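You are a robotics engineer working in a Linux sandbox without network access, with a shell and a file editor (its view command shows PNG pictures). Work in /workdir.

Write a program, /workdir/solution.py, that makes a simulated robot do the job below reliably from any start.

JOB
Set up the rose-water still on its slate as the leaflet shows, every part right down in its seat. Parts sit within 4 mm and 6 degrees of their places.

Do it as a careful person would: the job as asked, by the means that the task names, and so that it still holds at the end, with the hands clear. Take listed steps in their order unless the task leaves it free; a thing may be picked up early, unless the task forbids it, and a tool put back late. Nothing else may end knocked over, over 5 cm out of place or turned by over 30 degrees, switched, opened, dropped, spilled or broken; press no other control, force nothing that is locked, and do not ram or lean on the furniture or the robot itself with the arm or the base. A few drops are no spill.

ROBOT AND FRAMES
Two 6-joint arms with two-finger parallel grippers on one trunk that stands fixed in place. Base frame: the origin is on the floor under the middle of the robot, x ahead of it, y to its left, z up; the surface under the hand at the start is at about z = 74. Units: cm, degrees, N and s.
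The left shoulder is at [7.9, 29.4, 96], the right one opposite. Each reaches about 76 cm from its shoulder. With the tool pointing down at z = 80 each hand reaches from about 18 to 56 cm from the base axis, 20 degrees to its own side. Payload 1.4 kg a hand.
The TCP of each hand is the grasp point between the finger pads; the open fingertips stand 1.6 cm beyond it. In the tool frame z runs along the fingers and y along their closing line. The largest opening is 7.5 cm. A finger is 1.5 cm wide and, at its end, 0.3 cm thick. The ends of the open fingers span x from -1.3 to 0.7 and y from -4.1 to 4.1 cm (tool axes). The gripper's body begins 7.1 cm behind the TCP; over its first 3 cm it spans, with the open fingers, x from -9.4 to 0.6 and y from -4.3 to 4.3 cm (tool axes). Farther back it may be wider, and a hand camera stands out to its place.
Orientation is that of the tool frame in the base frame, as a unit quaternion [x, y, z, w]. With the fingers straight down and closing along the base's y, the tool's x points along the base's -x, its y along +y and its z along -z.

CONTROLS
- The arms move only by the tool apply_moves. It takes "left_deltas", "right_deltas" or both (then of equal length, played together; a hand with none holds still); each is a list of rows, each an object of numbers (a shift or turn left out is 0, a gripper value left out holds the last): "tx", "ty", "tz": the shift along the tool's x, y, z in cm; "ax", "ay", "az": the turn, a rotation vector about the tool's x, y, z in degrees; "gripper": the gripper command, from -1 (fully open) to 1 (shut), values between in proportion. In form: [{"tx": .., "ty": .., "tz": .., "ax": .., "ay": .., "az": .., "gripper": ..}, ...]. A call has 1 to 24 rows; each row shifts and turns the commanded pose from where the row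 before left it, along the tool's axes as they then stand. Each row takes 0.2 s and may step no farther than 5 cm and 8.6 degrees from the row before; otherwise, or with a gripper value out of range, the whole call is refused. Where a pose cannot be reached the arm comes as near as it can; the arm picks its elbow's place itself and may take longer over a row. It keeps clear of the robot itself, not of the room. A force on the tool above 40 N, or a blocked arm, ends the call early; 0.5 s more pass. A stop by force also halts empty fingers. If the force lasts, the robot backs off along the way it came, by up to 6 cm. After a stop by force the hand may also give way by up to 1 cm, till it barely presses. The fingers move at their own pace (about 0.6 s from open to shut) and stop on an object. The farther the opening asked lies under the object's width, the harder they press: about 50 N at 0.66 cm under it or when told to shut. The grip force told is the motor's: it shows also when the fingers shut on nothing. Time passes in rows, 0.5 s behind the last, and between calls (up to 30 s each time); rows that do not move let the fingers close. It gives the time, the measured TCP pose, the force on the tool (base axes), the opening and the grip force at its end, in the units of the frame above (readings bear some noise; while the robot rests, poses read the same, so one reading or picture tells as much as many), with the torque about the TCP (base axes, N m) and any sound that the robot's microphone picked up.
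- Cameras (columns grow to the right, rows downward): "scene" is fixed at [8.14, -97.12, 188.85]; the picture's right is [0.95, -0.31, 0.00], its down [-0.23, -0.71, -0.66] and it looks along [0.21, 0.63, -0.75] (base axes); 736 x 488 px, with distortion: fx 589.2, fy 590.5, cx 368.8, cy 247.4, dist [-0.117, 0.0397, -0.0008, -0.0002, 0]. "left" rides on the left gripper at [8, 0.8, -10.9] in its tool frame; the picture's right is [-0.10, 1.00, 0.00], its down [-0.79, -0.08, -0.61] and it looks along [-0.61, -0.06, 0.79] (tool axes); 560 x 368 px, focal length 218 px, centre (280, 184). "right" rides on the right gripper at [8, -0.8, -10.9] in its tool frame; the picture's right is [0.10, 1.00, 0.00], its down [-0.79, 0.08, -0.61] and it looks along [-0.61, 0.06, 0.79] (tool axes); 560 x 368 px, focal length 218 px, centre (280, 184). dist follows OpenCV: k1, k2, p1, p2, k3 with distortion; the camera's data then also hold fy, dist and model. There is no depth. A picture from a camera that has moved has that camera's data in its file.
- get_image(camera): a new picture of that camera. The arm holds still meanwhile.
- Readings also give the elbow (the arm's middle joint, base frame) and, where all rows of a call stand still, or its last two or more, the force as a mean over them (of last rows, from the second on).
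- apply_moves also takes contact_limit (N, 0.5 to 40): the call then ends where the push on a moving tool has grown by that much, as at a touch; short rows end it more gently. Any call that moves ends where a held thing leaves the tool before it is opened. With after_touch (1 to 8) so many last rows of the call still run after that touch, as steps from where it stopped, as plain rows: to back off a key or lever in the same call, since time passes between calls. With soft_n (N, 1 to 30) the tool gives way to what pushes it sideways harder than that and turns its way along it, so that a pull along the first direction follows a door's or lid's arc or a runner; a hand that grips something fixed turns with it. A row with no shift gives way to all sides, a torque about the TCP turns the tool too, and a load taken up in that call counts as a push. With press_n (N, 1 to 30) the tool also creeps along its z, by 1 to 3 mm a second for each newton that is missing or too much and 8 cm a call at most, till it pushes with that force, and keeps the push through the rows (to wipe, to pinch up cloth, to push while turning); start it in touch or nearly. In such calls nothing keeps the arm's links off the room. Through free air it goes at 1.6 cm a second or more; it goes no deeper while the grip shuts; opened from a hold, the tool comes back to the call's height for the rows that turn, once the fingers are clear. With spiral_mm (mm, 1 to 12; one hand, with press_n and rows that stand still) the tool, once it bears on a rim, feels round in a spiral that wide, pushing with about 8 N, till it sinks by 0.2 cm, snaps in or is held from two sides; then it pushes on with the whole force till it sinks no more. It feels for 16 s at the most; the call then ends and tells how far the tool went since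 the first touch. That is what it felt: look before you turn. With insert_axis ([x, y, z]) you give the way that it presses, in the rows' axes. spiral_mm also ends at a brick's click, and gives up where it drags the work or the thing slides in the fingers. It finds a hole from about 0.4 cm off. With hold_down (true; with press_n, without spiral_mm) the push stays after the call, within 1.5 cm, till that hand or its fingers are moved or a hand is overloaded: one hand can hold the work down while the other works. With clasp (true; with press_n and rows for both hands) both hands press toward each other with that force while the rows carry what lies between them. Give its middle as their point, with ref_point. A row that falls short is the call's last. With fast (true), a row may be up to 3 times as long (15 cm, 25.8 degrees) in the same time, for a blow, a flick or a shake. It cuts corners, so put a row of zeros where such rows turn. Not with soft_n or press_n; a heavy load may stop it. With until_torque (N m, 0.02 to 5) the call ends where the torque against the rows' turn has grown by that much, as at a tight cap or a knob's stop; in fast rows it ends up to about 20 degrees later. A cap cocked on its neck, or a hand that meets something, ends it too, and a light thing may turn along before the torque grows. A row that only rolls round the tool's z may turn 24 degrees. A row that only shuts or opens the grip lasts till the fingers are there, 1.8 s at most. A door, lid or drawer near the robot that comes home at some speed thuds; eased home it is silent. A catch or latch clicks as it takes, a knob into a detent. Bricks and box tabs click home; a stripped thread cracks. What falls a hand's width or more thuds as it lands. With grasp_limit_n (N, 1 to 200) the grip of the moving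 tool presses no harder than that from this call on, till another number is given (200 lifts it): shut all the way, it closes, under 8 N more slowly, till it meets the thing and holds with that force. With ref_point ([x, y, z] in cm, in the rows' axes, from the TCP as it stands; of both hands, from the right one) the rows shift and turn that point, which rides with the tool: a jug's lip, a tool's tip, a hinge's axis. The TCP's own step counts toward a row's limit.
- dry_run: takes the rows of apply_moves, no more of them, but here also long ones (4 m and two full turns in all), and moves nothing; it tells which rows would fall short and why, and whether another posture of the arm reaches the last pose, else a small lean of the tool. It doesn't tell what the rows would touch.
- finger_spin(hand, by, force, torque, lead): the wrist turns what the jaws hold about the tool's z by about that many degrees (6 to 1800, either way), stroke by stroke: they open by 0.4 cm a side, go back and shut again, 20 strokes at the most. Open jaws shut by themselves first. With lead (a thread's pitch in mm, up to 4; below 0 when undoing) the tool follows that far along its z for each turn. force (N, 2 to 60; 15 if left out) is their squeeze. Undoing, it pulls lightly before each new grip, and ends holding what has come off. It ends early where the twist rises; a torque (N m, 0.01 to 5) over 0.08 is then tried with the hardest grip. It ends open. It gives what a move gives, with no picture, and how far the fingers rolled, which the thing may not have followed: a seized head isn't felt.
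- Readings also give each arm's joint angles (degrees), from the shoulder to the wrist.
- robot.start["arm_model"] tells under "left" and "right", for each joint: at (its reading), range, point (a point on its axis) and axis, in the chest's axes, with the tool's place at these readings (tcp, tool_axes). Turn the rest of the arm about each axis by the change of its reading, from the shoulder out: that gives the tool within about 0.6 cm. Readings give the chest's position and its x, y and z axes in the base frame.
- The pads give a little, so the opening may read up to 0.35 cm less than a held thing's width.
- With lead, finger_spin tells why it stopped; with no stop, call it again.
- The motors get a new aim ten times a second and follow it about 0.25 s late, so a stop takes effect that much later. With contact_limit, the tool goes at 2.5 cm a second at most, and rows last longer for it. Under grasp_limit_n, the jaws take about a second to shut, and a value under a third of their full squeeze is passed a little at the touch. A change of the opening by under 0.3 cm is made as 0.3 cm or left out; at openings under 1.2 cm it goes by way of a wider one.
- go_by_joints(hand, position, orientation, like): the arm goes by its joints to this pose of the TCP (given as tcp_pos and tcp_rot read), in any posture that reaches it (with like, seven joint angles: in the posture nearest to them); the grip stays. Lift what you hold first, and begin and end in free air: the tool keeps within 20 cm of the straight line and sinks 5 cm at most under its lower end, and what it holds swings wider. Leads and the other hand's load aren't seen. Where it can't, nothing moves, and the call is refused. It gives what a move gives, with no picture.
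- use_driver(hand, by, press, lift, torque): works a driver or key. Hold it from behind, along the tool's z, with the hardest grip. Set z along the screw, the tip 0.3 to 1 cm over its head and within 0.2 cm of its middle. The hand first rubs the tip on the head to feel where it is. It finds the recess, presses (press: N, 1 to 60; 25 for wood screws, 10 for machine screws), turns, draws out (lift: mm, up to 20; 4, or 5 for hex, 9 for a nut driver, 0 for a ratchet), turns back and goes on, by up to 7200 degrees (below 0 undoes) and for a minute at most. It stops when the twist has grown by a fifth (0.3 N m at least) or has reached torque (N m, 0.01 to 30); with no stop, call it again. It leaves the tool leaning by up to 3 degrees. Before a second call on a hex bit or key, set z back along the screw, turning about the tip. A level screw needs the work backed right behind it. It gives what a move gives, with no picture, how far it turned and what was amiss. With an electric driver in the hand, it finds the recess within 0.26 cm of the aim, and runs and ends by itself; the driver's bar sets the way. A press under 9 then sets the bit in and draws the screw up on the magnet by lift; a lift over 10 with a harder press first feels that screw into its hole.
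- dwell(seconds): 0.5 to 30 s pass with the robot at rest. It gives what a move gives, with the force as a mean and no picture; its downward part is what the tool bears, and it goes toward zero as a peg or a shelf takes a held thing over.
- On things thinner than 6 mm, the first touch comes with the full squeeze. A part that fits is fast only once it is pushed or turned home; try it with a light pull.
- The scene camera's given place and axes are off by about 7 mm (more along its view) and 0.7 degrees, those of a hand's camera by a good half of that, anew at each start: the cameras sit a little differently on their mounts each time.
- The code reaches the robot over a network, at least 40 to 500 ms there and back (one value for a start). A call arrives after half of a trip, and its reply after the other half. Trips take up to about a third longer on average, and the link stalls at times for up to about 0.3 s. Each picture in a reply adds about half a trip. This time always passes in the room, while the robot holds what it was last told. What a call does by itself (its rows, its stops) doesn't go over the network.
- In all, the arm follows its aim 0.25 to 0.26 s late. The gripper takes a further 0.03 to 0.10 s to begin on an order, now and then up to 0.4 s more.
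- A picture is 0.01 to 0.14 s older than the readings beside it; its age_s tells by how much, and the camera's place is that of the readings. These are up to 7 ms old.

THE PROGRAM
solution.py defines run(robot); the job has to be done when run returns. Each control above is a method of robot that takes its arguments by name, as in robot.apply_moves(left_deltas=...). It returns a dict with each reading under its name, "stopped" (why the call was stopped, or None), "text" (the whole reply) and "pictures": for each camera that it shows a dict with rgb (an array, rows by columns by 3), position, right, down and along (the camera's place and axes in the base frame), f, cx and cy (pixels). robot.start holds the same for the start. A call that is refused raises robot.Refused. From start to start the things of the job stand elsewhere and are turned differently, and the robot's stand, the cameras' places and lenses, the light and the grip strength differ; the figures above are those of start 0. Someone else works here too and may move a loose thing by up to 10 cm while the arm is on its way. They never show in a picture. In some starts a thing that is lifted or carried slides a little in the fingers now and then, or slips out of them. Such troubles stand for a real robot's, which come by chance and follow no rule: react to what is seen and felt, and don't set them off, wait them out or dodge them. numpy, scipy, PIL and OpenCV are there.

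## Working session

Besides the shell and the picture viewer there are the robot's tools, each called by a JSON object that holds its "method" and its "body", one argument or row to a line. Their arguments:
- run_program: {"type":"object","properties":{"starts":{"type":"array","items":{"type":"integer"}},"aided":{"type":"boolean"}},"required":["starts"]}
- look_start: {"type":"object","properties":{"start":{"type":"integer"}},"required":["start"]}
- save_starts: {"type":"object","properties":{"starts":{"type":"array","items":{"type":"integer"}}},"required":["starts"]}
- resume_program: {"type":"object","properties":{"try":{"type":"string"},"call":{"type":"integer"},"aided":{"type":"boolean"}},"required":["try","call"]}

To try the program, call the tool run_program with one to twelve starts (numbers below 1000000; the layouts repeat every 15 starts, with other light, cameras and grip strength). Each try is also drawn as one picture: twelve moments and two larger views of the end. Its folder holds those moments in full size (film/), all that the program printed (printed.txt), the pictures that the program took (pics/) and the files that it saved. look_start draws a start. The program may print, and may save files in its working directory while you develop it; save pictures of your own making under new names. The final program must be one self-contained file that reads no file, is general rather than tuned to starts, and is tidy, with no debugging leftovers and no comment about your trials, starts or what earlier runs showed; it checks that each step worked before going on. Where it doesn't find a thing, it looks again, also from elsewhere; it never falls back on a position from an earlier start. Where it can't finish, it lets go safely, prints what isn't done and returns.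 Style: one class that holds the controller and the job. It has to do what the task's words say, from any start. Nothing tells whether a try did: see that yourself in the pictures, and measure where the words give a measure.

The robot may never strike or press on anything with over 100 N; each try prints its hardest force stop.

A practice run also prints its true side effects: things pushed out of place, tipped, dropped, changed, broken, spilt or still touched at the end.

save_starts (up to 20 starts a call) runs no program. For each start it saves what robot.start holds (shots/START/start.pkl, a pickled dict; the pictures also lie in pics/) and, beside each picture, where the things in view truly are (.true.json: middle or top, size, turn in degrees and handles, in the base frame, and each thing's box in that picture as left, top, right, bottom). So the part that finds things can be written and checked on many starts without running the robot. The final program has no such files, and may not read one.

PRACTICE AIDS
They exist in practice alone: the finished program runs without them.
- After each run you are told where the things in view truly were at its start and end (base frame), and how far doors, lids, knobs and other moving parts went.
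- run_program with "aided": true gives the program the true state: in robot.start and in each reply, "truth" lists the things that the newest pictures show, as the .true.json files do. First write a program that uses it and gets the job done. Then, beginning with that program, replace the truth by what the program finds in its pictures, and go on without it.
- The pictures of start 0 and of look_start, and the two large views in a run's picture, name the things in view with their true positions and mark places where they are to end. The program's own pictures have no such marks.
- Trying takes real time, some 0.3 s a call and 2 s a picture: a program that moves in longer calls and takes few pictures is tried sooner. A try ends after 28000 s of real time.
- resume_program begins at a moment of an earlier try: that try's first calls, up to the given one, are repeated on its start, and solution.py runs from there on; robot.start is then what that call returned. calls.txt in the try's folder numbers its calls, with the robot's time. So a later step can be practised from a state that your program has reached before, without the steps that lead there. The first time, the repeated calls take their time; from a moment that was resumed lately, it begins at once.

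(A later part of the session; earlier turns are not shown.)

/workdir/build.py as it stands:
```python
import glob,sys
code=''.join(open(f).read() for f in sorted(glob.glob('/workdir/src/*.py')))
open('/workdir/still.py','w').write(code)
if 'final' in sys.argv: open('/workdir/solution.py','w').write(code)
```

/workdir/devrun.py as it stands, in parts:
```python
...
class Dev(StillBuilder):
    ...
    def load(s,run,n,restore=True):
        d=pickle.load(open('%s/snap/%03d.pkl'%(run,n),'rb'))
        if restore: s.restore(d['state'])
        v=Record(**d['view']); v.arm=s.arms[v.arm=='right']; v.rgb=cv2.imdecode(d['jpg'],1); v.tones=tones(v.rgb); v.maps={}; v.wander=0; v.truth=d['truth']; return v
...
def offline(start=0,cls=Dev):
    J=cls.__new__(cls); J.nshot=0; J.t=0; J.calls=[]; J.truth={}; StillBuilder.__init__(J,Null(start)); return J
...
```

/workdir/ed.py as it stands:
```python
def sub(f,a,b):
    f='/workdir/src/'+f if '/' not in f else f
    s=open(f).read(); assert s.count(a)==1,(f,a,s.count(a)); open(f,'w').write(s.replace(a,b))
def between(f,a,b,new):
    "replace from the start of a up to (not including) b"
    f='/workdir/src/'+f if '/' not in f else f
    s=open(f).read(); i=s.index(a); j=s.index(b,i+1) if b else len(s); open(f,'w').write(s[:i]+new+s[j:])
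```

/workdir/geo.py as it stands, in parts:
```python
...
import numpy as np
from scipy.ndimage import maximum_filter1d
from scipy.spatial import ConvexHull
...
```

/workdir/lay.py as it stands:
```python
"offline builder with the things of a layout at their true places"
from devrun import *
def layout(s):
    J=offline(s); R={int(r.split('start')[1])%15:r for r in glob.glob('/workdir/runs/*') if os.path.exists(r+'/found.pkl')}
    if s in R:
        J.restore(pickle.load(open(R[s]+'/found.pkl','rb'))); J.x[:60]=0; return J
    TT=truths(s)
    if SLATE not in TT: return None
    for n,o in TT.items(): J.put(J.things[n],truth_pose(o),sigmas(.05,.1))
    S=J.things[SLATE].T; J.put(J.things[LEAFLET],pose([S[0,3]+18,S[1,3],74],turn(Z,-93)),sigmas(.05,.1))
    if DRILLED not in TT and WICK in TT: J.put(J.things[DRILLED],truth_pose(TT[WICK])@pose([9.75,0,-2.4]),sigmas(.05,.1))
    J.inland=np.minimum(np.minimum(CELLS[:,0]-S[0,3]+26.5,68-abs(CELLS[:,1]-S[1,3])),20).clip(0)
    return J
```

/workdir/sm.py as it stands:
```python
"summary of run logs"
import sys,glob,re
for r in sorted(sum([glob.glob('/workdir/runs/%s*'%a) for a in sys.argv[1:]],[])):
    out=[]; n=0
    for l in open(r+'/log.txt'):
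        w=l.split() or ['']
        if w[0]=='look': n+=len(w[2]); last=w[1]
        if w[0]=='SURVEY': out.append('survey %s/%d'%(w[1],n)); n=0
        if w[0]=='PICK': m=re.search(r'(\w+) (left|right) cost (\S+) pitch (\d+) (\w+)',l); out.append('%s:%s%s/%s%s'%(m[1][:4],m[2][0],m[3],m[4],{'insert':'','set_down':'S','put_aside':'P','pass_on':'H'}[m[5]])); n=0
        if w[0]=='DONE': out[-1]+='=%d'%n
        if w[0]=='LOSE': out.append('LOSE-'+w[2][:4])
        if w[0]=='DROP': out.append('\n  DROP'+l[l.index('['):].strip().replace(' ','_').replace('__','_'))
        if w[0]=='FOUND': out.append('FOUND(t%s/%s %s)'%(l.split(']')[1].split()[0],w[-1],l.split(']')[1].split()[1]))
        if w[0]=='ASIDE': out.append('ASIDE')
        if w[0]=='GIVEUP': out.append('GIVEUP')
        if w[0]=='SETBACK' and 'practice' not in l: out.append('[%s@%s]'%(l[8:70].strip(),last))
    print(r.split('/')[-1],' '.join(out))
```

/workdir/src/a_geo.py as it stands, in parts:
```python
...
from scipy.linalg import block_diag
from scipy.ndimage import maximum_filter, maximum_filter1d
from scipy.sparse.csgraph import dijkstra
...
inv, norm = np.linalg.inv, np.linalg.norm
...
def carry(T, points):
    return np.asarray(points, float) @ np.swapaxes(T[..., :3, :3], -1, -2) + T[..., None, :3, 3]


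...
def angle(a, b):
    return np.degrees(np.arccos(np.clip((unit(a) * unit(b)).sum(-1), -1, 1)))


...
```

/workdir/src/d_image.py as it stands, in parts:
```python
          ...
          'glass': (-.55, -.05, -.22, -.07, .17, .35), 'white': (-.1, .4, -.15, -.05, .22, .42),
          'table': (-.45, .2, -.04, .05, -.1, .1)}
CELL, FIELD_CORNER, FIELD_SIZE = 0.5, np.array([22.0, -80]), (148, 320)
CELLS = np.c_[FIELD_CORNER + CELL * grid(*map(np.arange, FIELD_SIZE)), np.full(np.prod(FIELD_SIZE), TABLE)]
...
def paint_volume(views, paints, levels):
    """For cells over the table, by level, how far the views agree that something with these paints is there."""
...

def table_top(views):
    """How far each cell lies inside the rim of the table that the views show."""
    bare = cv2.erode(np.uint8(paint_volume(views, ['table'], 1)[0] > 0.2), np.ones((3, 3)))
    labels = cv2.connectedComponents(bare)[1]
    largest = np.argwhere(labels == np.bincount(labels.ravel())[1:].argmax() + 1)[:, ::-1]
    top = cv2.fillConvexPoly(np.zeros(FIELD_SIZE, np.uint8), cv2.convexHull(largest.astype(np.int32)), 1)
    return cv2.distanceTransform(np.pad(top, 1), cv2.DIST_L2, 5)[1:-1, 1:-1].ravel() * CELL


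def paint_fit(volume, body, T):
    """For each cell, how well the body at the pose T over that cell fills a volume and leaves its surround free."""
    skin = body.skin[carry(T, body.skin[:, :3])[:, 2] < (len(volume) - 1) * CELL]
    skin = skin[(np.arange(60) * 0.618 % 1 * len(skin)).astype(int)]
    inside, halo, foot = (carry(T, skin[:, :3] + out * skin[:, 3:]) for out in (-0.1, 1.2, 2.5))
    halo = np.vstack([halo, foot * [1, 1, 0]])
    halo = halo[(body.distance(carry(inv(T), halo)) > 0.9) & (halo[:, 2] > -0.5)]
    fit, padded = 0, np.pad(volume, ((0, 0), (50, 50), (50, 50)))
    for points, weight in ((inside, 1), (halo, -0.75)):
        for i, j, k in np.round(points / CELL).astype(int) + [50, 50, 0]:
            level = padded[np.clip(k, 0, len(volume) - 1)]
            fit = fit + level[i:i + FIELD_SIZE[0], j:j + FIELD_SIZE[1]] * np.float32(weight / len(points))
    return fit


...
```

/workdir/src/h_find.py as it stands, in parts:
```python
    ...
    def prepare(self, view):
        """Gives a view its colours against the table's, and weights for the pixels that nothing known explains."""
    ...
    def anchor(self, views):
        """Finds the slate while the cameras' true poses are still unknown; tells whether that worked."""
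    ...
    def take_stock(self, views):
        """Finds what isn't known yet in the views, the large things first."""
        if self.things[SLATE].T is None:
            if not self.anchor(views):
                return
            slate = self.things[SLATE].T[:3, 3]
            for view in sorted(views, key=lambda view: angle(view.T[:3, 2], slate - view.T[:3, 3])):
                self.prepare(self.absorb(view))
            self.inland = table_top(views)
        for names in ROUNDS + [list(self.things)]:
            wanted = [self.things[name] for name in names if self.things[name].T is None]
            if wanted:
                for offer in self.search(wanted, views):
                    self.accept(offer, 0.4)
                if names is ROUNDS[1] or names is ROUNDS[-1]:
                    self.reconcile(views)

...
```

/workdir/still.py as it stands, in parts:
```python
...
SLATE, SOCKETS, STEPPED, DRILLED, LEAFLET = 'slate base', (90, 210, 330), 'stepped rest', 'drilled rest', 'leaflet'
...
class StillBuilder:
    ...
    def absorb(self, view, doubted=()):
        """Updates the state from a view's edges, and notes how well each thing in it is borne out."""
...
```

View /workdir/v/a.png

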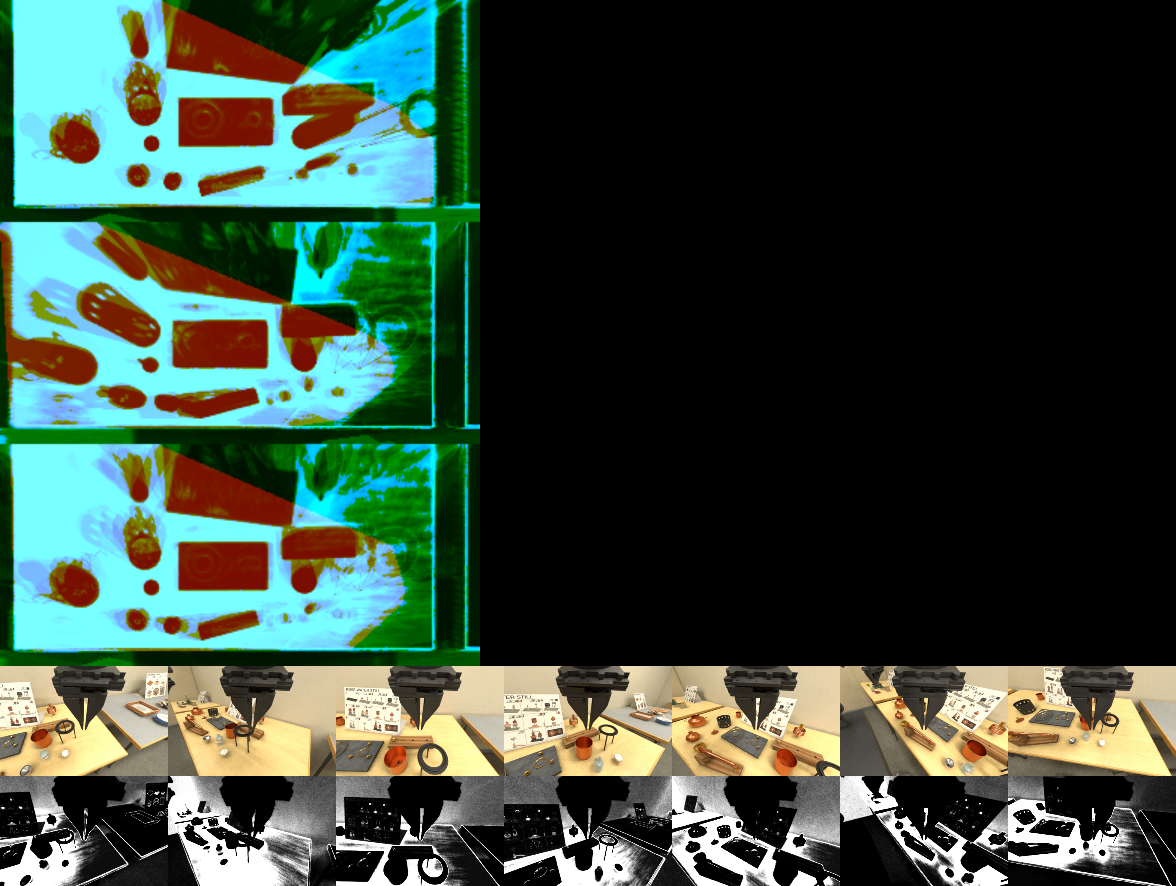

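```bash
cd /workdir && cp -r src old/src_ctx10a && python3 - <<'EOF'
from ed import *
sub('src/d_image.py',"'table': (-.45, .2, -.04, .05, -.1, .1)}","'table': (-.45, .3, -.14, .05, -.1, .1)}")
between('src/d_image.py','def table_top(views):','def paint_fit(','''def table_top(views, axes):
    """How far each cell lies inside the rim of the table that the views show, a rectangle along the given axes."""
    bare = cv2.erode(np.uint8(paint_volume(views, ['table'], 1)[0] > 0.2), np.ones((3, 3)))
    labels, cells = cv2.connectedComponents(bare)[1].ravel(), (CELLS @ axes)[:, :2]
    top = cells[labels == np.bincount(labels)[1:].argmax() + 1]
    return np.minimum(cells - top.min(0), top.max(0) - cells).min(1).clip(0)


''')
sub('src/h_find.py','self.inland = table_top(views)','self.inland = table_top(views, self.things[SLATE].T[:3, :3])')
sub('src/a_geo.py','import maximum_filter, maximum_filter1d','import maximum_filter1d')
EOF
cat ed.py; sed -n '/^def table_top/,/^def paint_fit/p' src/d_image.py; python3 build.py; ls -d runs/*/snap | tr '\n' ' '
cat > t53.py <<'EOF'
"exact replay of the first stock-taking"
from lay import *
ims=[]
for r in sys.argv[1:]:
    run='runs/'+r; J=offline(int(run.split('start')[1])%15)
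    J.load(run,14,True)
    views=[J.load(run,n,False) for n in range(1,15)]
    J.anchor(views); S=J.things[SLATE].T; slate=S[:3,3]
    for view in sorted(views, key=lambda view: angle(view.T[:3, 2], slate - view.T[:3, 3])): J.prepare(J.absorb(view))
    S=J.things[SLATE].T; top=table_top(views,S[:3,:3]); c=carry(inv(S),CELLS[top>0]); print(r,S[:2,3].round(1),'%.1f'%np.degrees(np.arctan2(S[1,0],S[0,0])),c.min(0).round(1),c.max(0).round(1),flush=True)
    vol=paint_volume(views,['table'],1)[0]; ims.append(np.uint8(np.dstack([255*(vol>.2),np.clip(vol*300+100,0,255),160*(top.reshape(FIELD_SIZE)>0)]))[::-1,::-1])
while len(ims)%3: ims.append(0*ims[0])
cv2.imwrite('v/a.png',cv2.resize(np.vstack([np.hstack(ims[i:i+3]) for i in range(0,len(ims),3)]),None,fx=1.3,fy=1.3))
EOF
python3 t53.py 033_start{39,40,41,42,43,44,45,46} 032_start{53,68,83,98}
```

```text
def sub(f,a,b):
    f='/workdir/src/'+f if '/' not in f else f
    s=open(f).read(); assert s.count(a)==1,(f,a,s.count(a)); open(f,'w').write(s.replace(a,b))
def between(f,a,b,new):
    "replace from the start of a up to (not including) b"
    f='/workdir/src/'+f if '/' not in f else f
    s=open(f).read(); i=s.index(a); j=s.index(b,i+1) if b else len(s); open(f,'w').write(s[:i]+new+s[j:])
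def table_top(views, axes):
    """How far each cell lies inside the rim of the table that the views show, a rectangle along the given axes."""
    bare = cv2.erode(np.uint8(paint_volume(views, ['table'], 1)[0] > 0.2), np.ones((3, 3)))
    labels, cells = cv2.connectedComponents(bare)[1].ravel(), (CELLS @ axes)[:, :2]
    top = cells[labels == np.bincount(labels)[1:].argmax() + 1]
    return np.minimum(cells - top.min(0), top.max(0) - cells).min(1).clip(0)


def paint_fit(volume, body, T):
runs/008_start2/snap runs/008_start5/snap runs/009_start11/snap runs/009_start13/snap runs/009_start19/snap runs/009_start27/snap runs/009_start3/snap runs/009_start8/snap runs/010_start0/snap runs/011_start0/snap runs/011_start21/snap runs/012_start21/snap runs/013_start0/snap runs/014_start0/snap runs/015_start0/snap runs/016_start0/snap runs/017_start0/snap runs/017_start1/snap runs/017_start2/snap runs/017_start3/snap runs/018_start2/snap runs/019_start2/snap runs/020_start18/snap runs/020_start19/snap runs/020_start20/snap runs/020_start21/snap runs/020_start22/snap runs/020_start23/snap runs/021_start24/snap runs/021_start25/snap runs/021_start26/snap runs/021_start27/snap runs/021_start28/snap runs/021_start29/snap runs/022_start20/snap runs/022_start22/snap runs/022_start23/snap runs/023_start30/snap runs/023_start31/snap runs/023_start33/snap runs/023_start34/snap runs/025_start33/snap runs/026_start33/snap runs/027_start35/snap runs/027_start38/snap runs/028_start38/snap runs/030_start38/snap runs/031_start38/snap runs/032_start53/snap runs/032_start68/snap runs/032_start83/snap runs/032_start98/snap runs/033_start39/snap runs/033_start40/snap runs/033_start41/snap runs/033_start42/snap runs/033_start43/snap runs/033_start44/snap runs/033_start45/snap runs/033_start46/snap 033_start39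 [59.  -4.4] -89.6 [-70.9 -27.1  -0. ] [70. 37.  0.]
033_start40 [53.8 -4.6] -89.6 [-70.3 -27.   -0. ] [70.4 42.2  0. ]
033_start41 [54.5 10.2] -89.7 [-69.4 -26.8  -0. ] [70.4 41.3  0. ]
033_start42 [55.   4.8] -89.9 [-74.2 -26.6  -0. ] [70.4 40.6  0. ]
033_start43 [54.   5.4] -89.8 [-70.5 -26.9  -0. ] [71.  41.7  0. ]
033_start44 [55.2  5.6] -89.5 [-69.6 -26.9  -0. ] [70.4 40.9  0. ]
033_start45 [55.9  0.7] -89.7 [-70.  -26.8  -0. ] [72. 40.  0.]
033_start46 [54.3  5. ] -89.7 [-70.8 -26.5  -0. ] [71.2 41.6  0. ]
032_start53 [60.3  0.5] -89.4 [-69.7 -27.2  -0. ] [70.3 35.9  0. ]
032_start68 [60.4  0.3] -89.7 [-69.9 -26.7  -0. ] [70.9 35.5  0. ]
032_start83 [60.2  0.2] -89.9 [-70.3 -26.4  -0. ] [69.7 35.4  0. ]
032_start98 [60.4  0.3] -89.8 [-70.1 -26.7  -0. ] [72.  35.4  0. ]
```

View /workdir/v/a.png

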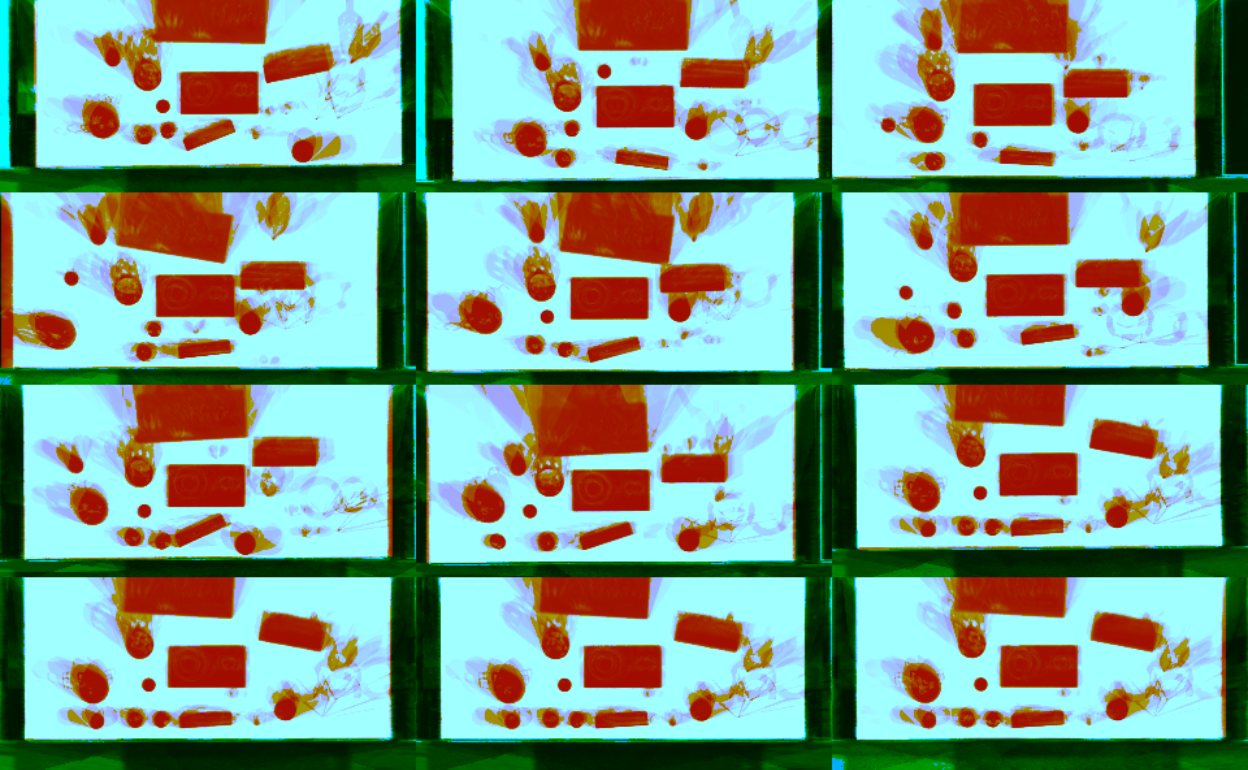

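```bash
cd /workdir; python3 sm.py 033_start45; grep -n "PICK dial" runs/033_start45/log.txt | head -1; awk '/PICK dial/{c++} c>=1' runs/033_start45/log.txt | grep -v "glide err" | cut -c1-220 | head -120
```

```text
033_start45 survey 224/0 ther:r3.1/50S burn:l1.2/39=12 bott:r0.4/44=12 hold:r3.7/50=12 cone:r0.1/44 [the right arm was stopped: stopped in row 6 (right hand): the@60] LOSE-drip FOUND(t0/0 0.59) cone:r0.2/44=12 ring:l0.7/35 [the left arm was stopped: stopped in row 5 (left hand): the he@80] LOSE-stov FOUND(t1/0 0.62) ring:l0.8/35=13 trip:r0.3/35=12 boil:l1.8/39=12 pot:r0.7/35=12 siev:l1.4/39=12 coil:r0.2/52=16 colu:l1.3/44=13 helm:l0.8/45=13 pipe:r0.5/48=13 ther:r1.4/18=13 ther:l0.7/56 [the dial thermometer isn't where it was.@225] LOSE-ther FOUND(t179/180 0.58) ther:l5.9/49S ther:l1.9/35 [the dial thermometer isn't where it was.@251] LOSE-ther FOUND(t179/180 0.46) ther:l28.5/62P [the dial thermometer isn't where it was.@261] LOSE-ther FOUND(t179/180 0.46) ther:l23.1/61P ASIDE ther:l9.2/30 [the dial thermometer isn't where it was.@285] LOSE-ther FOUND(t89/92 0.50) [no grip suits the dial thermometer as it seems to lie.@292] LOSE-ther FOUND(t90/92 0.45) [no grip suits the dial thermometer as it seems to lie.@298] LOSE-ther FOUND(t89/92 0.45) GIVEUP
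2:PICK dial thermometer right cost 3.1 pitch 50 set_down t=57
PICK dial thermometer right cost 3.1 pitch 50 set_down t=57
 look 15 r 0.63/45  true c[65.9, -4.0, 75.5] foot 74.0 tilt 0
 look 16 r 0.64/51  true c[65.9, -4.0, 75.5] foot 74.0 tilt 0
 look 17 r 0.66/52  true c[65.9, -4.0, 75.5] foot 74.0 tilt 0
 look 18 r 0.54/51  true c[65.9, -4.0, 75.5] foot 74.0 tilt 0
 look 19 r 0.65/51  true c[65.8, -4.1, 78.4] foot 76.8 tilt 2
 width 3.36 gap 3.5
SET_DOWN dial thermometer [ 36.78 -26.19  74.03] [0.77 0.12 0.63]
 look 20 r 0.63/50  true c[36.7, -26.5, 79.1] foot 76.4 tilt 52
 look 21 r 0.57/46  true c[36.8, -26.8, 75.0] foot 72.2 tilt 52
PICK spirit burner left cost 1.2 pitch 39 insert t=120
 look 22 l 0.65/88  true c[34.0, 17.0, 75.6] foot 74.0 tilt 0
 look 23 l 0.69/109  true c[34.0, 17.0, 75.6] foot 74.0 tilt 0
 look 24 l 0.68/110  true c[34.0, 17.0, 75.6] foot 74.0 tilt 0
 look 25 l 0.66/110  true c[34.3, 17.0, 79.9] foot 78.2 tilt 1
 width 5.25 gap 5.4
INSERT spirit burner
 look 26 l 0.64/109 off [-0.17  0.24  2.98] tilt 0.4 true c[54.6, 7.7, 80.4] foot 78.8 tilt 0
 look 27 r 0.63/20 off [-0.19  0.14  3.03] tilt 0.5 true c[54.6, 7.7, 80.4] foot 78.8 tilt 0
 look 29 lr 0.67/110 0.55/19 off [0.19 0.02 1.24] tilt 0.4 true c[55.0, 7.5, 78.7] foot 77.0 tilt 0
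  rub off [0.08 0.23 0.04] tilt 0.5
 look 31 lr 0.61/93 0.54/13 off [0.04 0.03 0.02] tilt 0.4 true c[54.8, 7.5, 77.4] foot 75.8 tilt 1
 look 33 lr 0.62/77 0.64/27 off [0.01 0.02 0.03] tilt 1.3 true c[54.9, 7.5, 77.4] foot 75.8 tilt 0
DONE spirit burner off [0.01 0.02 0.03] tilt 1.3
PICK receiving bottle right cost 0.4 pitch 44 insert t=170
 look 34 r 0.62/88  true c[37.2, -37.7, 77.3] foot 74.0 tilt 0
 look 35 r 0.63/97  true c[37.2, -37.7, 77.3] foot 74.0 tilt 0
 look 36 r 0.59/101  true c[37.2, -37.7, 77.3] foot 74.0 tilt 0
 look 37 r 0.63/102  true c[37.3, -37.8, 81.4] foot 78.1 tilt 0
 width 1.85 gap 1.84
INSERT receiving bottle
 look 38 r 0.60/102 off [-0.1  -0.12  3.2 ] tilt 0.6 true c[54.7, -8.7, 82.4] foot 79.0 tilt 2
 look 39 l 0.57/26 off [-0.15 -0.09  3.26] tilt 0.6 true c[54.7, -8.6, 82.4] foot 79.0 tilt 2
 look 41 rl 0.62/102 0.61/26 off [-0.05  0.05  1.2 ] tilt 0.4 true c[54.8, -8.5, 80.3] foot 77.0 tilt 1
 look 43 rl 0.57/87 0.57/21 off [-0.07  0.    0.06] tilt 0.7 true c[54.8, -8.5, 79.2] foot 75.9 tilt 1
 look 45 rl 0.59/79 0.66/26 off [ 0.01 -0.06 -0.  ] tilt 0.2 true c[54.8, -8.5, 79.1] foot 75.8 tilt 0
DONE receiving bottle off [ 0.01 -0.06 -0.  ] tilt 0.2
PICK wick holder right cost 3.7 pitch 50 insert t=218
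 look 46 r 0.68/27  true c[66.5, -20.5, 77.9] foot 76.4 tilt 0
 look 47 r 0.66/34  true c[66.5, -20.5, 77.9] foot 76.4 tilt 0
 look 48 r 0.68/33  true c[66.5, -20.5, 77.9] foot 76.4 tilt 0
 look 49 r 0.56/40  true c[66.3, -20.5, 81.5] foot 80.0 tilt 0
 width 2.03 gap 2.2
INSERT wick holder
 look 50 r 0.63/42 off [ 0.28 -0.11  3.55] tilt 0.7 true c[55.1, 7.3, 83.0] foot 81.6 tilt 0
 look 51 l 0.54/16 off [ 0.19 -0.2   3.5 ] tilt 0.8 true c[55.1, 7.3, 83.0] foot 81.5 tilt 0
 look 53 rl 0.62/42 0.50/16 off [0.05 0.05 1.92] tilt 0.5 true c[54.9, 7.5, 81.4] foot 80.0 tilt 0
 look 55 rl 0.63/27 0.59/13 off [-0.06 -0.    0.21] tilt 1.6 true c[54.8, 7.5, 79.7] foot 78.1 tilt 5
 look 57 rl 0.66/22 0.67/16 off [ 0.03  0.02 -0.04] tilt 0.3 true c[54.9, 7.5, 79.4] foot 78.0 tilt 0
DONE wick holder off [ 0.03  0.02 -0.04] tilt 0.3
PICK steel drip cone right cost 0.1 pitch 44 insert t=263
 look 58 r 0.70/75  true c[44.2, -33.0, 75.9] foot 74.0 tilt 0
 look 59 r 0.65/86  true c[44.2, -33.0, 75.9] foot 74.0 tilt 0
 look 60 r 0.68/83  true c[44.2, -33.0, 75.9] foot 74.0 tilt 0
SETBACK the right arm was stopped: stopped in row 6 (right hand): the held thing left the tool; the commanded pose is now the measured one.
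RECOVER width 0.0
LOSE steel drip cone [ 45.84 -32.35  77.84] [44.2, -33.0, 75.9]
 look 61 r  
 look 62 r  
 look 63 r  
SEARCH ['cone'] cone[ 45.4 -32.3  75.8] t0 0.72/0.59 cone[ 47.6 -32.4  75.2] t62 0.43/0.31 cone[56.1 -7.8 82.7] t1 0.25/0.16 cone[ 31.2 -26.3  75.3] t62 0.17/0.12
FOUND steel drip cone [ 45.42 -32.3   75.85] 0 0.59 true [44.0, -33.0, 75.9] 0
PICK steel drip cone right cost 0.2 pitch 44 insert t=319
 look 64 r 0.69/76  true c[44.0, -33.0, 75.9] foot 74.0 tilt 0
 look 65 r 0.67/83  true c[44.0, -33.0, 75.9] foot 74.0 tilt 0
 look 66 r 0.68/83  true c[44.0, -33.0, 75.9] foot 74.0 tilt 0
 look 67 r 0.71/81  true c[44.1, -33.0, 80.2] foot 78.2 tilt 1
 width 3.81 gap 4.0
INSERT steel drip cone
 look 68 r 0.63/81 off [0.01 0.06 4.18] tilt 0.4 true c[54.7, -8.6, 86.7] foot 84.8 tilt 0
 look 69 l 0.55/9 off [-0.    0.08  4.26] tilt 0.5 true c[54.8, -8.5, 86.7] foot 84.8 tilt 0
 look 71 rl 0.63/83 0.49/9 off [0.08 0.08 2.54] tilt 0.1 true c[54.8, -8.5, 85.0] foot 83.1 tilt 0
 look 73 rl 0.65/74 0.42/7 off [-0.27 -0.04  0.92] tilt 0.9 true c[54.5, -8.6, 83.4] foot 81.5 tilt 1
 look 75 rl 0.69/66 0.65/16 off [ 0.05 -0.02  0.01] tilt 0.6 true c[54.9, -8.5, 82.5] foot 80.6 tilt 0
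DONE steel drip cone off [ 0.05 -0.02  0.01] tilt 0.6
PICK black stove ring left cost 0.7 pitch 35 insert t=373
 look 76 l 0.61/222  true c[60.6, 25.6, 78.0] foot 74.0 tilt 0
 look 77* l 0.60/227  true c[60.6, 25.6, 78.0] foot 74.0 tilt 0
 look 78 l 0.61/222  true c[60.6, 25.6, 78.0] foot 74.0 tilt 0
 look 79 l 0.61/222  true c[60.6, 25.6, 78.0] foot 74.0 tilt 0
 look 80 l 0.68/223  true c[60.2, 25.7, 80.9] foot 76.7 tilt 2
 width 0.32 gap 0.3
INSERT black stove ring
SETBACK the left arm was stopped: stopped in row 5 (left hand): the held thing left the tool; the commanded pose is now the measured one.
RECOVER width 0.0
 look 81 l 0.10/225 0.20/217 0.40/129 off [5.2  8.44 8.25] tilt 3.2 true c[62.3, 25.6, 78.0] foot 74.0 tilt 0 ring:0.10/225 ring:0.20/217
LOSE black stove ring [61.04 16.69 84.16] [62.3, 25.6, 78.0]
 look 82 l  
 look 83 l  
 look 84 l  
SEARCH ['ring'] ring[63.2 26.5 78.2] t1 0.71/0.62 ring[59.9 15.5 81.2] t23 0.29/0.20 ring[68.2 24.3 79.3] t90 0.27/0.24 ring[67.3 26.8 79.5] t88 0.26/0.21
FOUND black stove ring [63.17 26.51 78.17] 1 0.62 true [62.3, 25.6, 78.0] 0
PICK black stove ring left cost 0.8 pitch 35 insert t=434
 look 85 l 0.68/207  true c[62.3, 25.6, 78.0] foot 74.0 tilt 0
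 look 86 l 0.66/223  true c[62.3, 25.6, 78.0] foot 74.0 tilt 0
 look 87 l 0.70/222  true c[62.3, 25.6, 78.0] foot 74.0 tilt 0
 look 88 l 0.75/223  true c[62.3, 25.6, 78.0] foot 74.0 tilt 0
 look 89 l 0.68/223  true c[62.1, 25.8, 81.2] foot 77.0 tilt 1
 width 0.35 gap 0.3
INSERT black stove ring
 look 90 l 0.71/219 off [ 0.65 -0.    7.87] tilt 3.3 true c[55.4, 7.5, 87.7] foot 83.3 tilt 3
 look 91 r 0.74/52 off [ 0.68 -0.11  7.82] tilt 3.3 true c[55.3, 7.4, 87.6] foot 83.2 tilt 3
 look 93 lr 0.69/222 0.65/86 off [-0.08 -0.03  1.19] tilt 0.5 true c[54.8, 7.5, 81.0] foot 77.0 tilt 1
  rub off [0.   0.22 0.07] tilt 0.5
 look 95 lr 0.71/189 0.72/63 off [-0.11  0.08  0.03] tilt 0.8 true c[54.8, 7.5, 79.9] foot 75.8 tilt 1
 look 97 lr 0.62/204 0.73/66 off [-0.02 -0.03  0.01] tilt 0.1 true c[54.9, 7.5, 79.8] foot 75.8 tilt 0
DONE black stove ring off [-0.02 -0.03  0.01] tilt 0.1
PICK black tripod right cost 0.3 pitch 35 insert t=490
 look 98 r 0.64/400  true c[42.7, -49.6, 79.9] foot 74.0 tilt 0
 look 99 r 0.63/435  true c[42.7, -49.6, 79.9] foot 74.0 tilt 0
 look 100 r 0.63/435  true c[42.7, -49.6, 79.9] foot 74.0 tilt 0
 look 101 r 0.64/437  true c[42.5, -49.3, 83.6] foot 77.6 tilt 1
 width 1.82 gap 1.8
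INSERT black tripod
 look 102 r 0.63/436 off [-0.13  0.09 11.13] tilt 0.5 true c[54.6, -8.5, 92.9] foot 86.9 tilt 0
 look 103 l 0.66/45 off [-0.25  0.07 11.1 ] tilt 0.5 true c[54.6, -8.5, 92.8] foot 86.9 tilt 0
 look 105 rl 0.63/422 0.65/84 off [0.05 0.11 1.68] tilt 0.2 true c[54.8, -8.4, 83.4] foot 77.5 tilt 0
 look 107 rl 0.62/414 0.65/86 off [-0.08  0.03  0.22] tilt 0.6 true c[54.8, -8.5, 82.0] foot 76.0 tilt 0
 look 109 rl 0.60/421 0.67/99 off [ 0.    0.04 -0.04] tilt 0.3 true c[54.8, -8.5, 81.7] foot 75.8 tilt 0
DONE black tripod off [ 0.    0.04 -0.04] tilt 0.3
```

View /workdir/runs/033_start45/film.png

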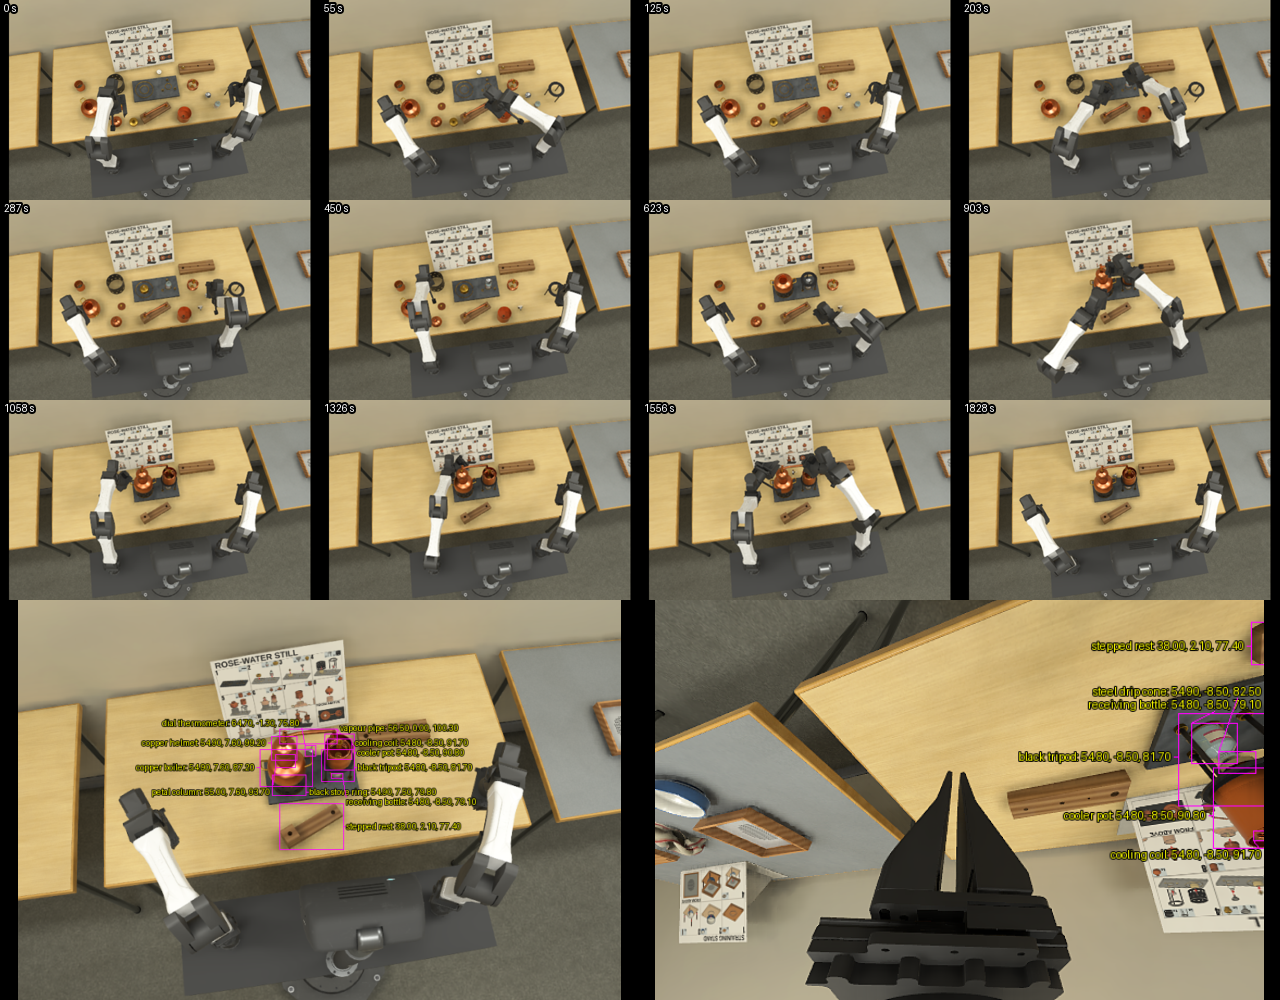

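```bash
cd /workdir && awk '/PICK vapour/{c++} c>=1' runs/033_start45/log.txt | grep -v "glide err" | grep -v '^ look [0-9]* [lr]  $' | cut -c1-200 | head -130
```

```text
PICK vapour pipe right cost 0.5 pitch 48 insert t=866
 look 188 r 0.74/96  true c[38.3, 2.2, 79.7] foot 74.6 tilt 0
 look 189 r 0.71/102  true c[38.3, 2.2, 79.7] foot 74.6 tilt 0
 look 190 r 0.76/113  true c[38.3, 2.2, 79.7] foot 74.6 tilt 0
 look 191 r 0.75/111  true c[38.3, 2.2, 79.7] foot 74.6 tilt 0
 look 192 r 0.74/85  true c[38.1, 2.0, 83.5] foot 78.3 tilt 3
 width 1.12 gap 1.14
INSERT vapour pipe
 look 193 r 0.74/85 off [-0.28 -0.33  3.04] tilt 2.2 true c[55.2, -0.4, 104.4] foot 99.0 tilt 3
 look 194 l 0.74/50 off [-0.32 -0.27  3.07] tilt 2.4 true c[55.2, -0.4, 104.4] foot 99.0 tilt 3
 look 196 rl 0.74/87 0.74/46 off [ 0.18 -0.03  2.1 ] tilt 1.4 true c[55.5, -0.2, 103.5] foot 98.1 tilt 2
  rub off [-0.11  0.07  0.31] tilt 1.5
 look 198 rl 0.74/87 0.72/38 off [ 0.04 -0.01  0.27] tilt 1.5 true c[55.5, -0.2, 101.7] foot 96.4 tilt 2
 look 200 rl 0.76/91 0.77/53 off [ 0.2  -0.12  0.1 ] tilt 6.6 true c[56.1, -0.2, 101.5] foot 96.1 tilt 10
DONE vapour pipe off [ 0.2  -0.12  0.1 ] tilt 6.6
PICK dial thermometer right cost 1.4 pitch 18 insert t=915
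 look 201 r 0.59/37  true c[36.8, -26.8, 75.0] foot 72.2 tilt 52
 look 202** r 0.52/54  true c[36.8, -26.8, 75.0] foot 72.2 tilt 52
 look 203 r 0.58/59  true c[36.8, -26.8, 75.0] foot 72.2 tilt 52
 look 204 r 0.58/59  true c[36.8, -26.8, 75.0] foot 72.2 tilt 52
 look 205 r 0.67/54  true c[36.9, -26.8, 79.3] foot 76.4 tilt 52
 width 3.33 gap 3.5
INSERT dial thermometer
 look 206 r 0.66/54 off [ 0.03 -0.23  3.76] tilt 0.1 true c[55.6, 7.4, 110.4] foot 108.9 tilt 0
 look 207 l 0.62/13 off [-0.13 -0.26  3.77] tilt 0.3 true c[55.6, 7.4, 110.4] foot 108.9 tilt 0
 look 209 rl 0.64/54 0.68/12 off [0.15 0.16 2.25] tilt 0.5 true c[55.8, 7.9, 108.9] foot 107.4 tilt 0
 look 211 rl 0.65/49 0.70/11 off [-0.   -0.01  0.8 ] tilt 0.7 true c[55.7, 7.7, 107.5] foot 105.9 tilt 1
 look 213* rl 0.57/34 0.61/17 off [-0.19 -0.6   0.03] tilt 9.9 true c[55.6, 6.8, 106.6] foot 104.7 tilt 11 pipe:0.26/100 pipe:0.21/47
DONE dial thermometer off [-0.19 -0.6   0.03] tilt 9.9
PICK dial thermometer left cost 0.7 pitch 56 insert t=967
 look 214 l 0.67/29  true c[55.6, 6.8, 106.6] foot 104.7 tilt 11 pipe:0.18/105
 look 215 l 0.65/45  true c[55.6, 6.8, 106.6] foot 104.7 tilt 11 pipe:0.17/124
 look 216 l 0.66/53  true c[55.6, 6.8, 106.6] foot 104.7 tilt 11 pipe:0.16/131
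 look 217 l 0.69/56  true c[55.5, 6.8, 110.6] foot 108.6 tilt 11 pipe:0.18/141
 width 3.36 gap 3.5
INSERT dial thermometer
 look 218 l 0.68/55 off [-0.01 -0.01  4.19] tilt 0.2 true c[55.8, 7.7, 110.8] foot 109.3 tilt 0 pipe:0.15/176 helm:0.19/27
 look 219 r 0.61/8 off [-0.11 -0.06  4.2 ] tilt 0.1 true c[55.7, 7.7, 110.8] foot 109.2 tilt 0
 look 221 lr 0.67/56 0.63/7 off [-0.02 -0.11  2.35] tilt 0.2 true c[55.8, 7.5, 109.0] foot 107.4 tilt 0 pipe:0.17/176 coil:0.22/27
 look 223 lr 0.68/52 0.69/6 off [-0.02  0.05  1.  ] tilt 0.5 true c[55.8, 7.7, 107.6] foot 106.1 tilt 0 pipe:0.17/170 coil:0.33/58
 look 225 lr 0.03/23 0.08/19 0.02/29 0.07/19 0.11/19 0.02/29 off [0. 0. 0.] tilt 0.2 true c[66.8, 24.5, 75.6] foot 74.0 tilt 180 pipe:0.19/137 ther:0.03/23 pipe:0.19/138 ther:0.02/29 pipe:0.19/138 the
SETBACK the dial thermometer isn't where it was.
LOSE dial thermometer [ 56.99   8.4  105.11] [66.8, 24.5, 75.6]
 look 229 r   pipe:0.19/41
SEARCH ['ther'] ther[67.8 25.2 75.5] t179 0.59/0.54 ther[34.7  5.9 80.4] t46 0.27/0.17 ther[31.6 -0.6 75. ] t50 0.27/0.18 ther[35.8  7.7 82.4] t28 0.26/0.15
SEARCH ['ther'] ther[67.8 25.2 75.5] t179 0.63/0.58 ther[31.5  1.  75. ] t50 0.36/0.27 ther[34.6  5.9 80.2] t62 0.31/0.21 ther[35.9  8.2 82. ] t67 0.27/0.16
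FOUND dial thermometer [67.79 25.23 75.48] 179 0.58 true [66.8, 24.5, 75.6] 180
PICK dial thermometer left cost 5.9 pitch 49 set_down t=1099
 look 233 l 0.70/54  true c[66.8, 24.5, 75.6] foot 74.0 tilt 180
 look 234 l 0.65/54  true c[66.8, 24.5, 75.6] foot 74.0 tilt 180
 look 235 l 0.62/53  true c[66.8, 24.5, 75.6] foot 74.0 tilt 180
 look 236 l 0.65/55  true c[66.7, 24.6, 79.3] foot 77.7 tilt 180
 width 3.36 gap 3.5
SET_DOWN dial thermometer [54.55 33.44 76.51] [-0.34 -0.9  -0.27]
 look 237 l 0.66/53  true c[53.1, 31.4, 79.9] foot 77.5 tilt 106
 look 238* l 0.55/35  true c[52.3, 32.0, 75.8] foot 73.6 tilt 92
PICK dial thermometer left cost 1.9 pitch 35 insert t=1159
 look 239** l 0.55/34  true c[52.3, 32.0, 75.8] foot 73.6 tilt 92
 look 240** l 0.48/38  true c[52.3, 32.0, 75.8] foot 73.6 tilt 92
 look 241* l 0.54/56  true c[52.3, 32.0, 75.8] foot 73.6 tilt 92
 look 242 l 0.57/55  true c[52.3, 32.0, 75.8] foot 73.6 tilt 92
 look 243 l 0.67/51  true c[52.6, 31.8, 79.3] foot 77.5 tilt 92
 width 3.36 gap 3.5
INSERT dial thermometer
 look 244 l 0.70/52 off [0.08 0.08 3.48] tilt 0.5 true c[55.7, 7.7, 110.1] foot 108.5 tilt 0 pipe:0.17/172 coil:0.23/22
 look 245 r 0.60/10 off [-0.05  0.14  3.52] tilt 0.3 true c[55.8, 7.8, 110.1] foot 108.5 tilt 0
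 look 247 lr 0.71/52 0.62/9 off [0.04 0.12 2.62] tilt 0.1 true c[56.0, 7.8, 109.2] foot 107.7 tilt 0 pipe:0.13/172 coil:0.18/26
 look 249 lr 0.72/45 0.62/7 off [-0.11  0.08  0.77] tilt 0.7 true c[55.8, 7.7, 107.4] foot 105.8 tilt 1 pipe:0.17/167
 look 251 lr 0.02/26 0.12/20 0.03/31 0.11/20 0.10/20 0.02/30 off [0. 0. 0.] tilt 0.2 true c[70.4, 3.9, 75.6] foot 74.0 tilt 180 pipe:0.18/139 ther:0.02/26 ther:0.12/20 pipe:0.18/136 ther:0.03/31 ther:
SETBACK the dial thermometer isn't where it was.
LOSE dial thermometer [ 57.06   8.36 105.12] [70.4, 3.9, 75.6]
 look 255 r   pipe:0.23/39
SEARCH ['ther'] ther[71.4  4.7 75.5] t179 0.41/0.39 ther[34.8  5.9 80.5] t41 0.27/0.17 ther[36.1  7.8 82.4] t68 0.25/0.15 ther[31.6 -2.4 75.1] t50 0.24/0.16
SEARCH ['ther'] ther[69.8  6.5 75.4] t0 0.51/0.36 ther[71.4  4.7 75.6] t179 0.51/0.46 ther[35.6  8.1 81.9] t71 0.25/0.14 ther[31.5 -2.4 75.1] t50 0.23/0.15
FOUND dial thermometer [71.36  4.68 75.57] 179 0.46 true [70.4, 3.9, 75.6] 180
PICK dial thermometer left cost 28.5 pitch 62 put_aside t=1281
 look 257 l 0.63/69  true c[70.4, 3.9, 75.6] foot 74.0 tilt 180 base:0.16/105 ring:0.22/48 boil:0.17/25 dril:0.24/41 bott:0.10/29
 look 258* l 0.67/57  true c[70.4, 3.9, 75.6] foot 74.0 tilt 180
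 look 259 l 0.66/57  true c[70.4, 3.9, 75.6] foot 74.0 tilt 180 base:0.27/94
 look 260 l 0.70/44  true c[70.4, 3.9, 75.6] foot 74.0 tilt 180 base:0.17/70
 look 261 l 0.20/56 0.19/57 0.19/57  true c[70.4, 3.9, 75.6] foot 74.0 tilt 180 ring:0.23/49 boil:0.21/24 bott:0.16/22 ther:0.20/56 boil:0.27/24 ther:0.19/57 boil:0.19/25 ther:0.19/57
SETBACK the dial thermometer isn't where it was.
RECOVER width 0.0
 look 262 l 0.21/57 0.19/56 0.20/57  true c[70.4, 3.9, 75.6] foot 74.0 tilt 180 base:0.33/97 ring:0.20/49 boil:0.21/24 bott:0.15/22 ther:0.21/57 ring:0.17/45 boil:0.22/24 ther:0.19/56 boil:0.20/25 the
LOSE dial thermometer [71.41  4.57 82.14] [70.4, 3.9, 75.6]
 look 263 l   pipe:0.14/155
SEARCH ['ther'] ther[ 55.5 -11.3  75.6] t0 0.27/0.22 ther[57.6 14.5 79.8] t93 0.25/0.19 ther[57.6 14.2 75.6] t0 0.17/0.11 ther[ 55.3 -11.5  78.5] t53 0.12/0.08
SEARCH ['ther'] ther[71.5  4.7 75.5] t179 0.34/0.37 ther[48.4  5.  75.7] t89 0.23/0.18 ther[ 47.1 -12.   75.1] t50 0.20/0.16 ther[ 50.4 -14.6  75.6] t89 0.19/0.15
SEARCH ['ther'] ther[71.4  4.7 75.6] t179 0.47/0.46 ther[48.4  5.4 75.7] t89 0.23/0.19 ther[ 50.3 -15.   75.6] t90 0.22/0.17 ther[48.9 -9.1 75.7] t0 0.18/0.14
FOUND dial thermometer [71.35  4.69 75.57] 179 0.46 true [70.4, 3.9, 75.6] 180
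PICK dial thermometer left cost 23.1 pitch 61 put_aside t=1411
 look 268 l 0.66/61  true c[70.4, 3.9, 75.6] foot 74.0 tilt 180 bott:0.22/32
 look 269 l 0.69/57  true c[70.4, 3.9, 75.6] foot 74.0 tilt 180 base:0.30/111 bott:0.12/35 cone:0.21/23
 look 270 l 0.66/42  true c[70.4, 3.9, 75.6] foot 74.0 tilt 180 base:0.19/67 bott:0.16/28
 look 271* l 0.59/35  true c[70.3, 3.8, 79.1] foot 77.3 tilt 172 ring:0.19/39
 width 0.35 gap 0.6120206117630005
ASIDE dial thermometer 0
SET_DOWN dial thermometer [61.21 27.37 75.39] [ 0.49 -0.85  0.16]
 look 272 l 0.64/35  true c[61.7, 25.7, 80.6] foot 78.5 tilt 82
 look 273* l 0.55/43  true c[61.0, 24.9, 75.8] foot 73.8 tilt 92
PICK dial thermometer left cost 9.2 pitch 30 insert t=1486
 look 274 l 0.62/36  true c[61.0, 24.9, 75.8] foot 73.8 tilt 92 boil:0.16/40
 look 275 l 0.63/40  true c[61.0, 24.9, 75.8] foot 73.8 tilt 92
 look 276 l 0.67/42  true c[61.0, 24.9, 75.8] foot 73.8 tilt 92
 look 277 l 0.69/43  true c[61.1, 24.9, 79.5] foot 77.4 tilt 92
 width 0.91 gap 1.0
INSERT dial thermometer
 look 278 l 0.70/43 off [ 0.57 -0.04  3.62] tilt 0.8 true c[56.4, 7.6, 110.4] foot 108.8 tilt 2 pipe:0.29/105
 look 279 r 0.62/17 off [0.65 0.1  3.79] tilt 1.2 true c[56.4, 7.6, 110.3] foot 108.7 tilt 2
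 look 281 lr 0.69/43 0.50/17 off [-0.03 -0.17  2.03] tilt 0.4 true c[55.8, 7.5, 108.8] foot 107.2 tilt 1 pipe:0.26/106
 look 283 lr 0.69/35 0.59/15 off [-0.04 -0.18  0.23] tilt 1.3 true c[55.9, 7.4, 106.9] foot 105.3 tilt 1 pipe:0.21/109
 look 285 lr 0.05/23 0.07/17 0.02/29 0.08/17 0.08/17 0.02/28 off [0. 0. 0.] tilt 0.2 true c[64.7, -1.3, 75.8] foot 73.2 tilt 92 pipe:0.24/100 ther:0.05/23 pipe:0.24/98 ther:0.02/29 pipe:0.24/99 ther:0
SETBACK the dial thermometer isn't where it was.
LOSE dial thermometer [ 57.07   8.34 105.08] [64.7, -1.3, 75.8]
 look 289 r   pipe:0.17/40
SEARCH ['ther'] ther[65.8 -0.5 75.7] t90 0.40/0.32 ther[31.5  1.2 75. ] t51 0.35/0.27 ther[62.   0.6 77.4] t66 0.34/0.22 ther[39.7 12.7 75.2] t50 0.17/0.12
 look 290 r   coil:0.12/31
 look 291 r   coil:0.21/31
 look 292 r   pipe:0.24/27 coil:0.16/43
SEARCH ['ther'] ther[65.6 -0.6 75.8] t89 0.59/0.50 ther[61.4  0.1 77.4] t55 0.35/0.21 ther[31.6  1.1 75. ] t51 0.35/0.27 ther[31.6 -7.5 75. ] t50 0.18/0.11
FOUND dial thermometer [65.65 -0.55 75.8 ] 89 0.50 true [64.7, -1.3, 75.8] 92
SETBACK no grip suits the dial thermometer as it seems to lie.
LOSE dial thermometer [67.07 -1.29 75.8 ] [64.7, -1.3, 75.8]
 look 294 r   pipe:0.26/59
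 look 295 l   pipe:0.22/119
SEARCH ['ther'] ther[65.5 -0.6 75.8] t89 0.30/0.21 ther[ 56.8   7.7 106.3] t6 0.22/0.13 ther[39.1 -6.  75.7] t90 0.19/0.15 ther[ 31.7 -26.3  75. ] t50 0.13/0.09
 look 296 r   coil:0.15/31
 look 298 r   pipe:0.17/24 coil:0.22/43
SEARCH ['ther'] ther[65.8 -0.5 75.7] t90 0.56/0.45 ther[ 56.9   7.7 106.3] t6 0.22/0.13 ther[48.5  4.6 75.7] t90 0.21/0.15 ther[ 62.7 -12.3  75.8] t90 0.20/0.15
FOUND dial thermometer [65.82 -0.47 75.74] 90 0.45 true [64.7, -1.3, 75.8] 92
```

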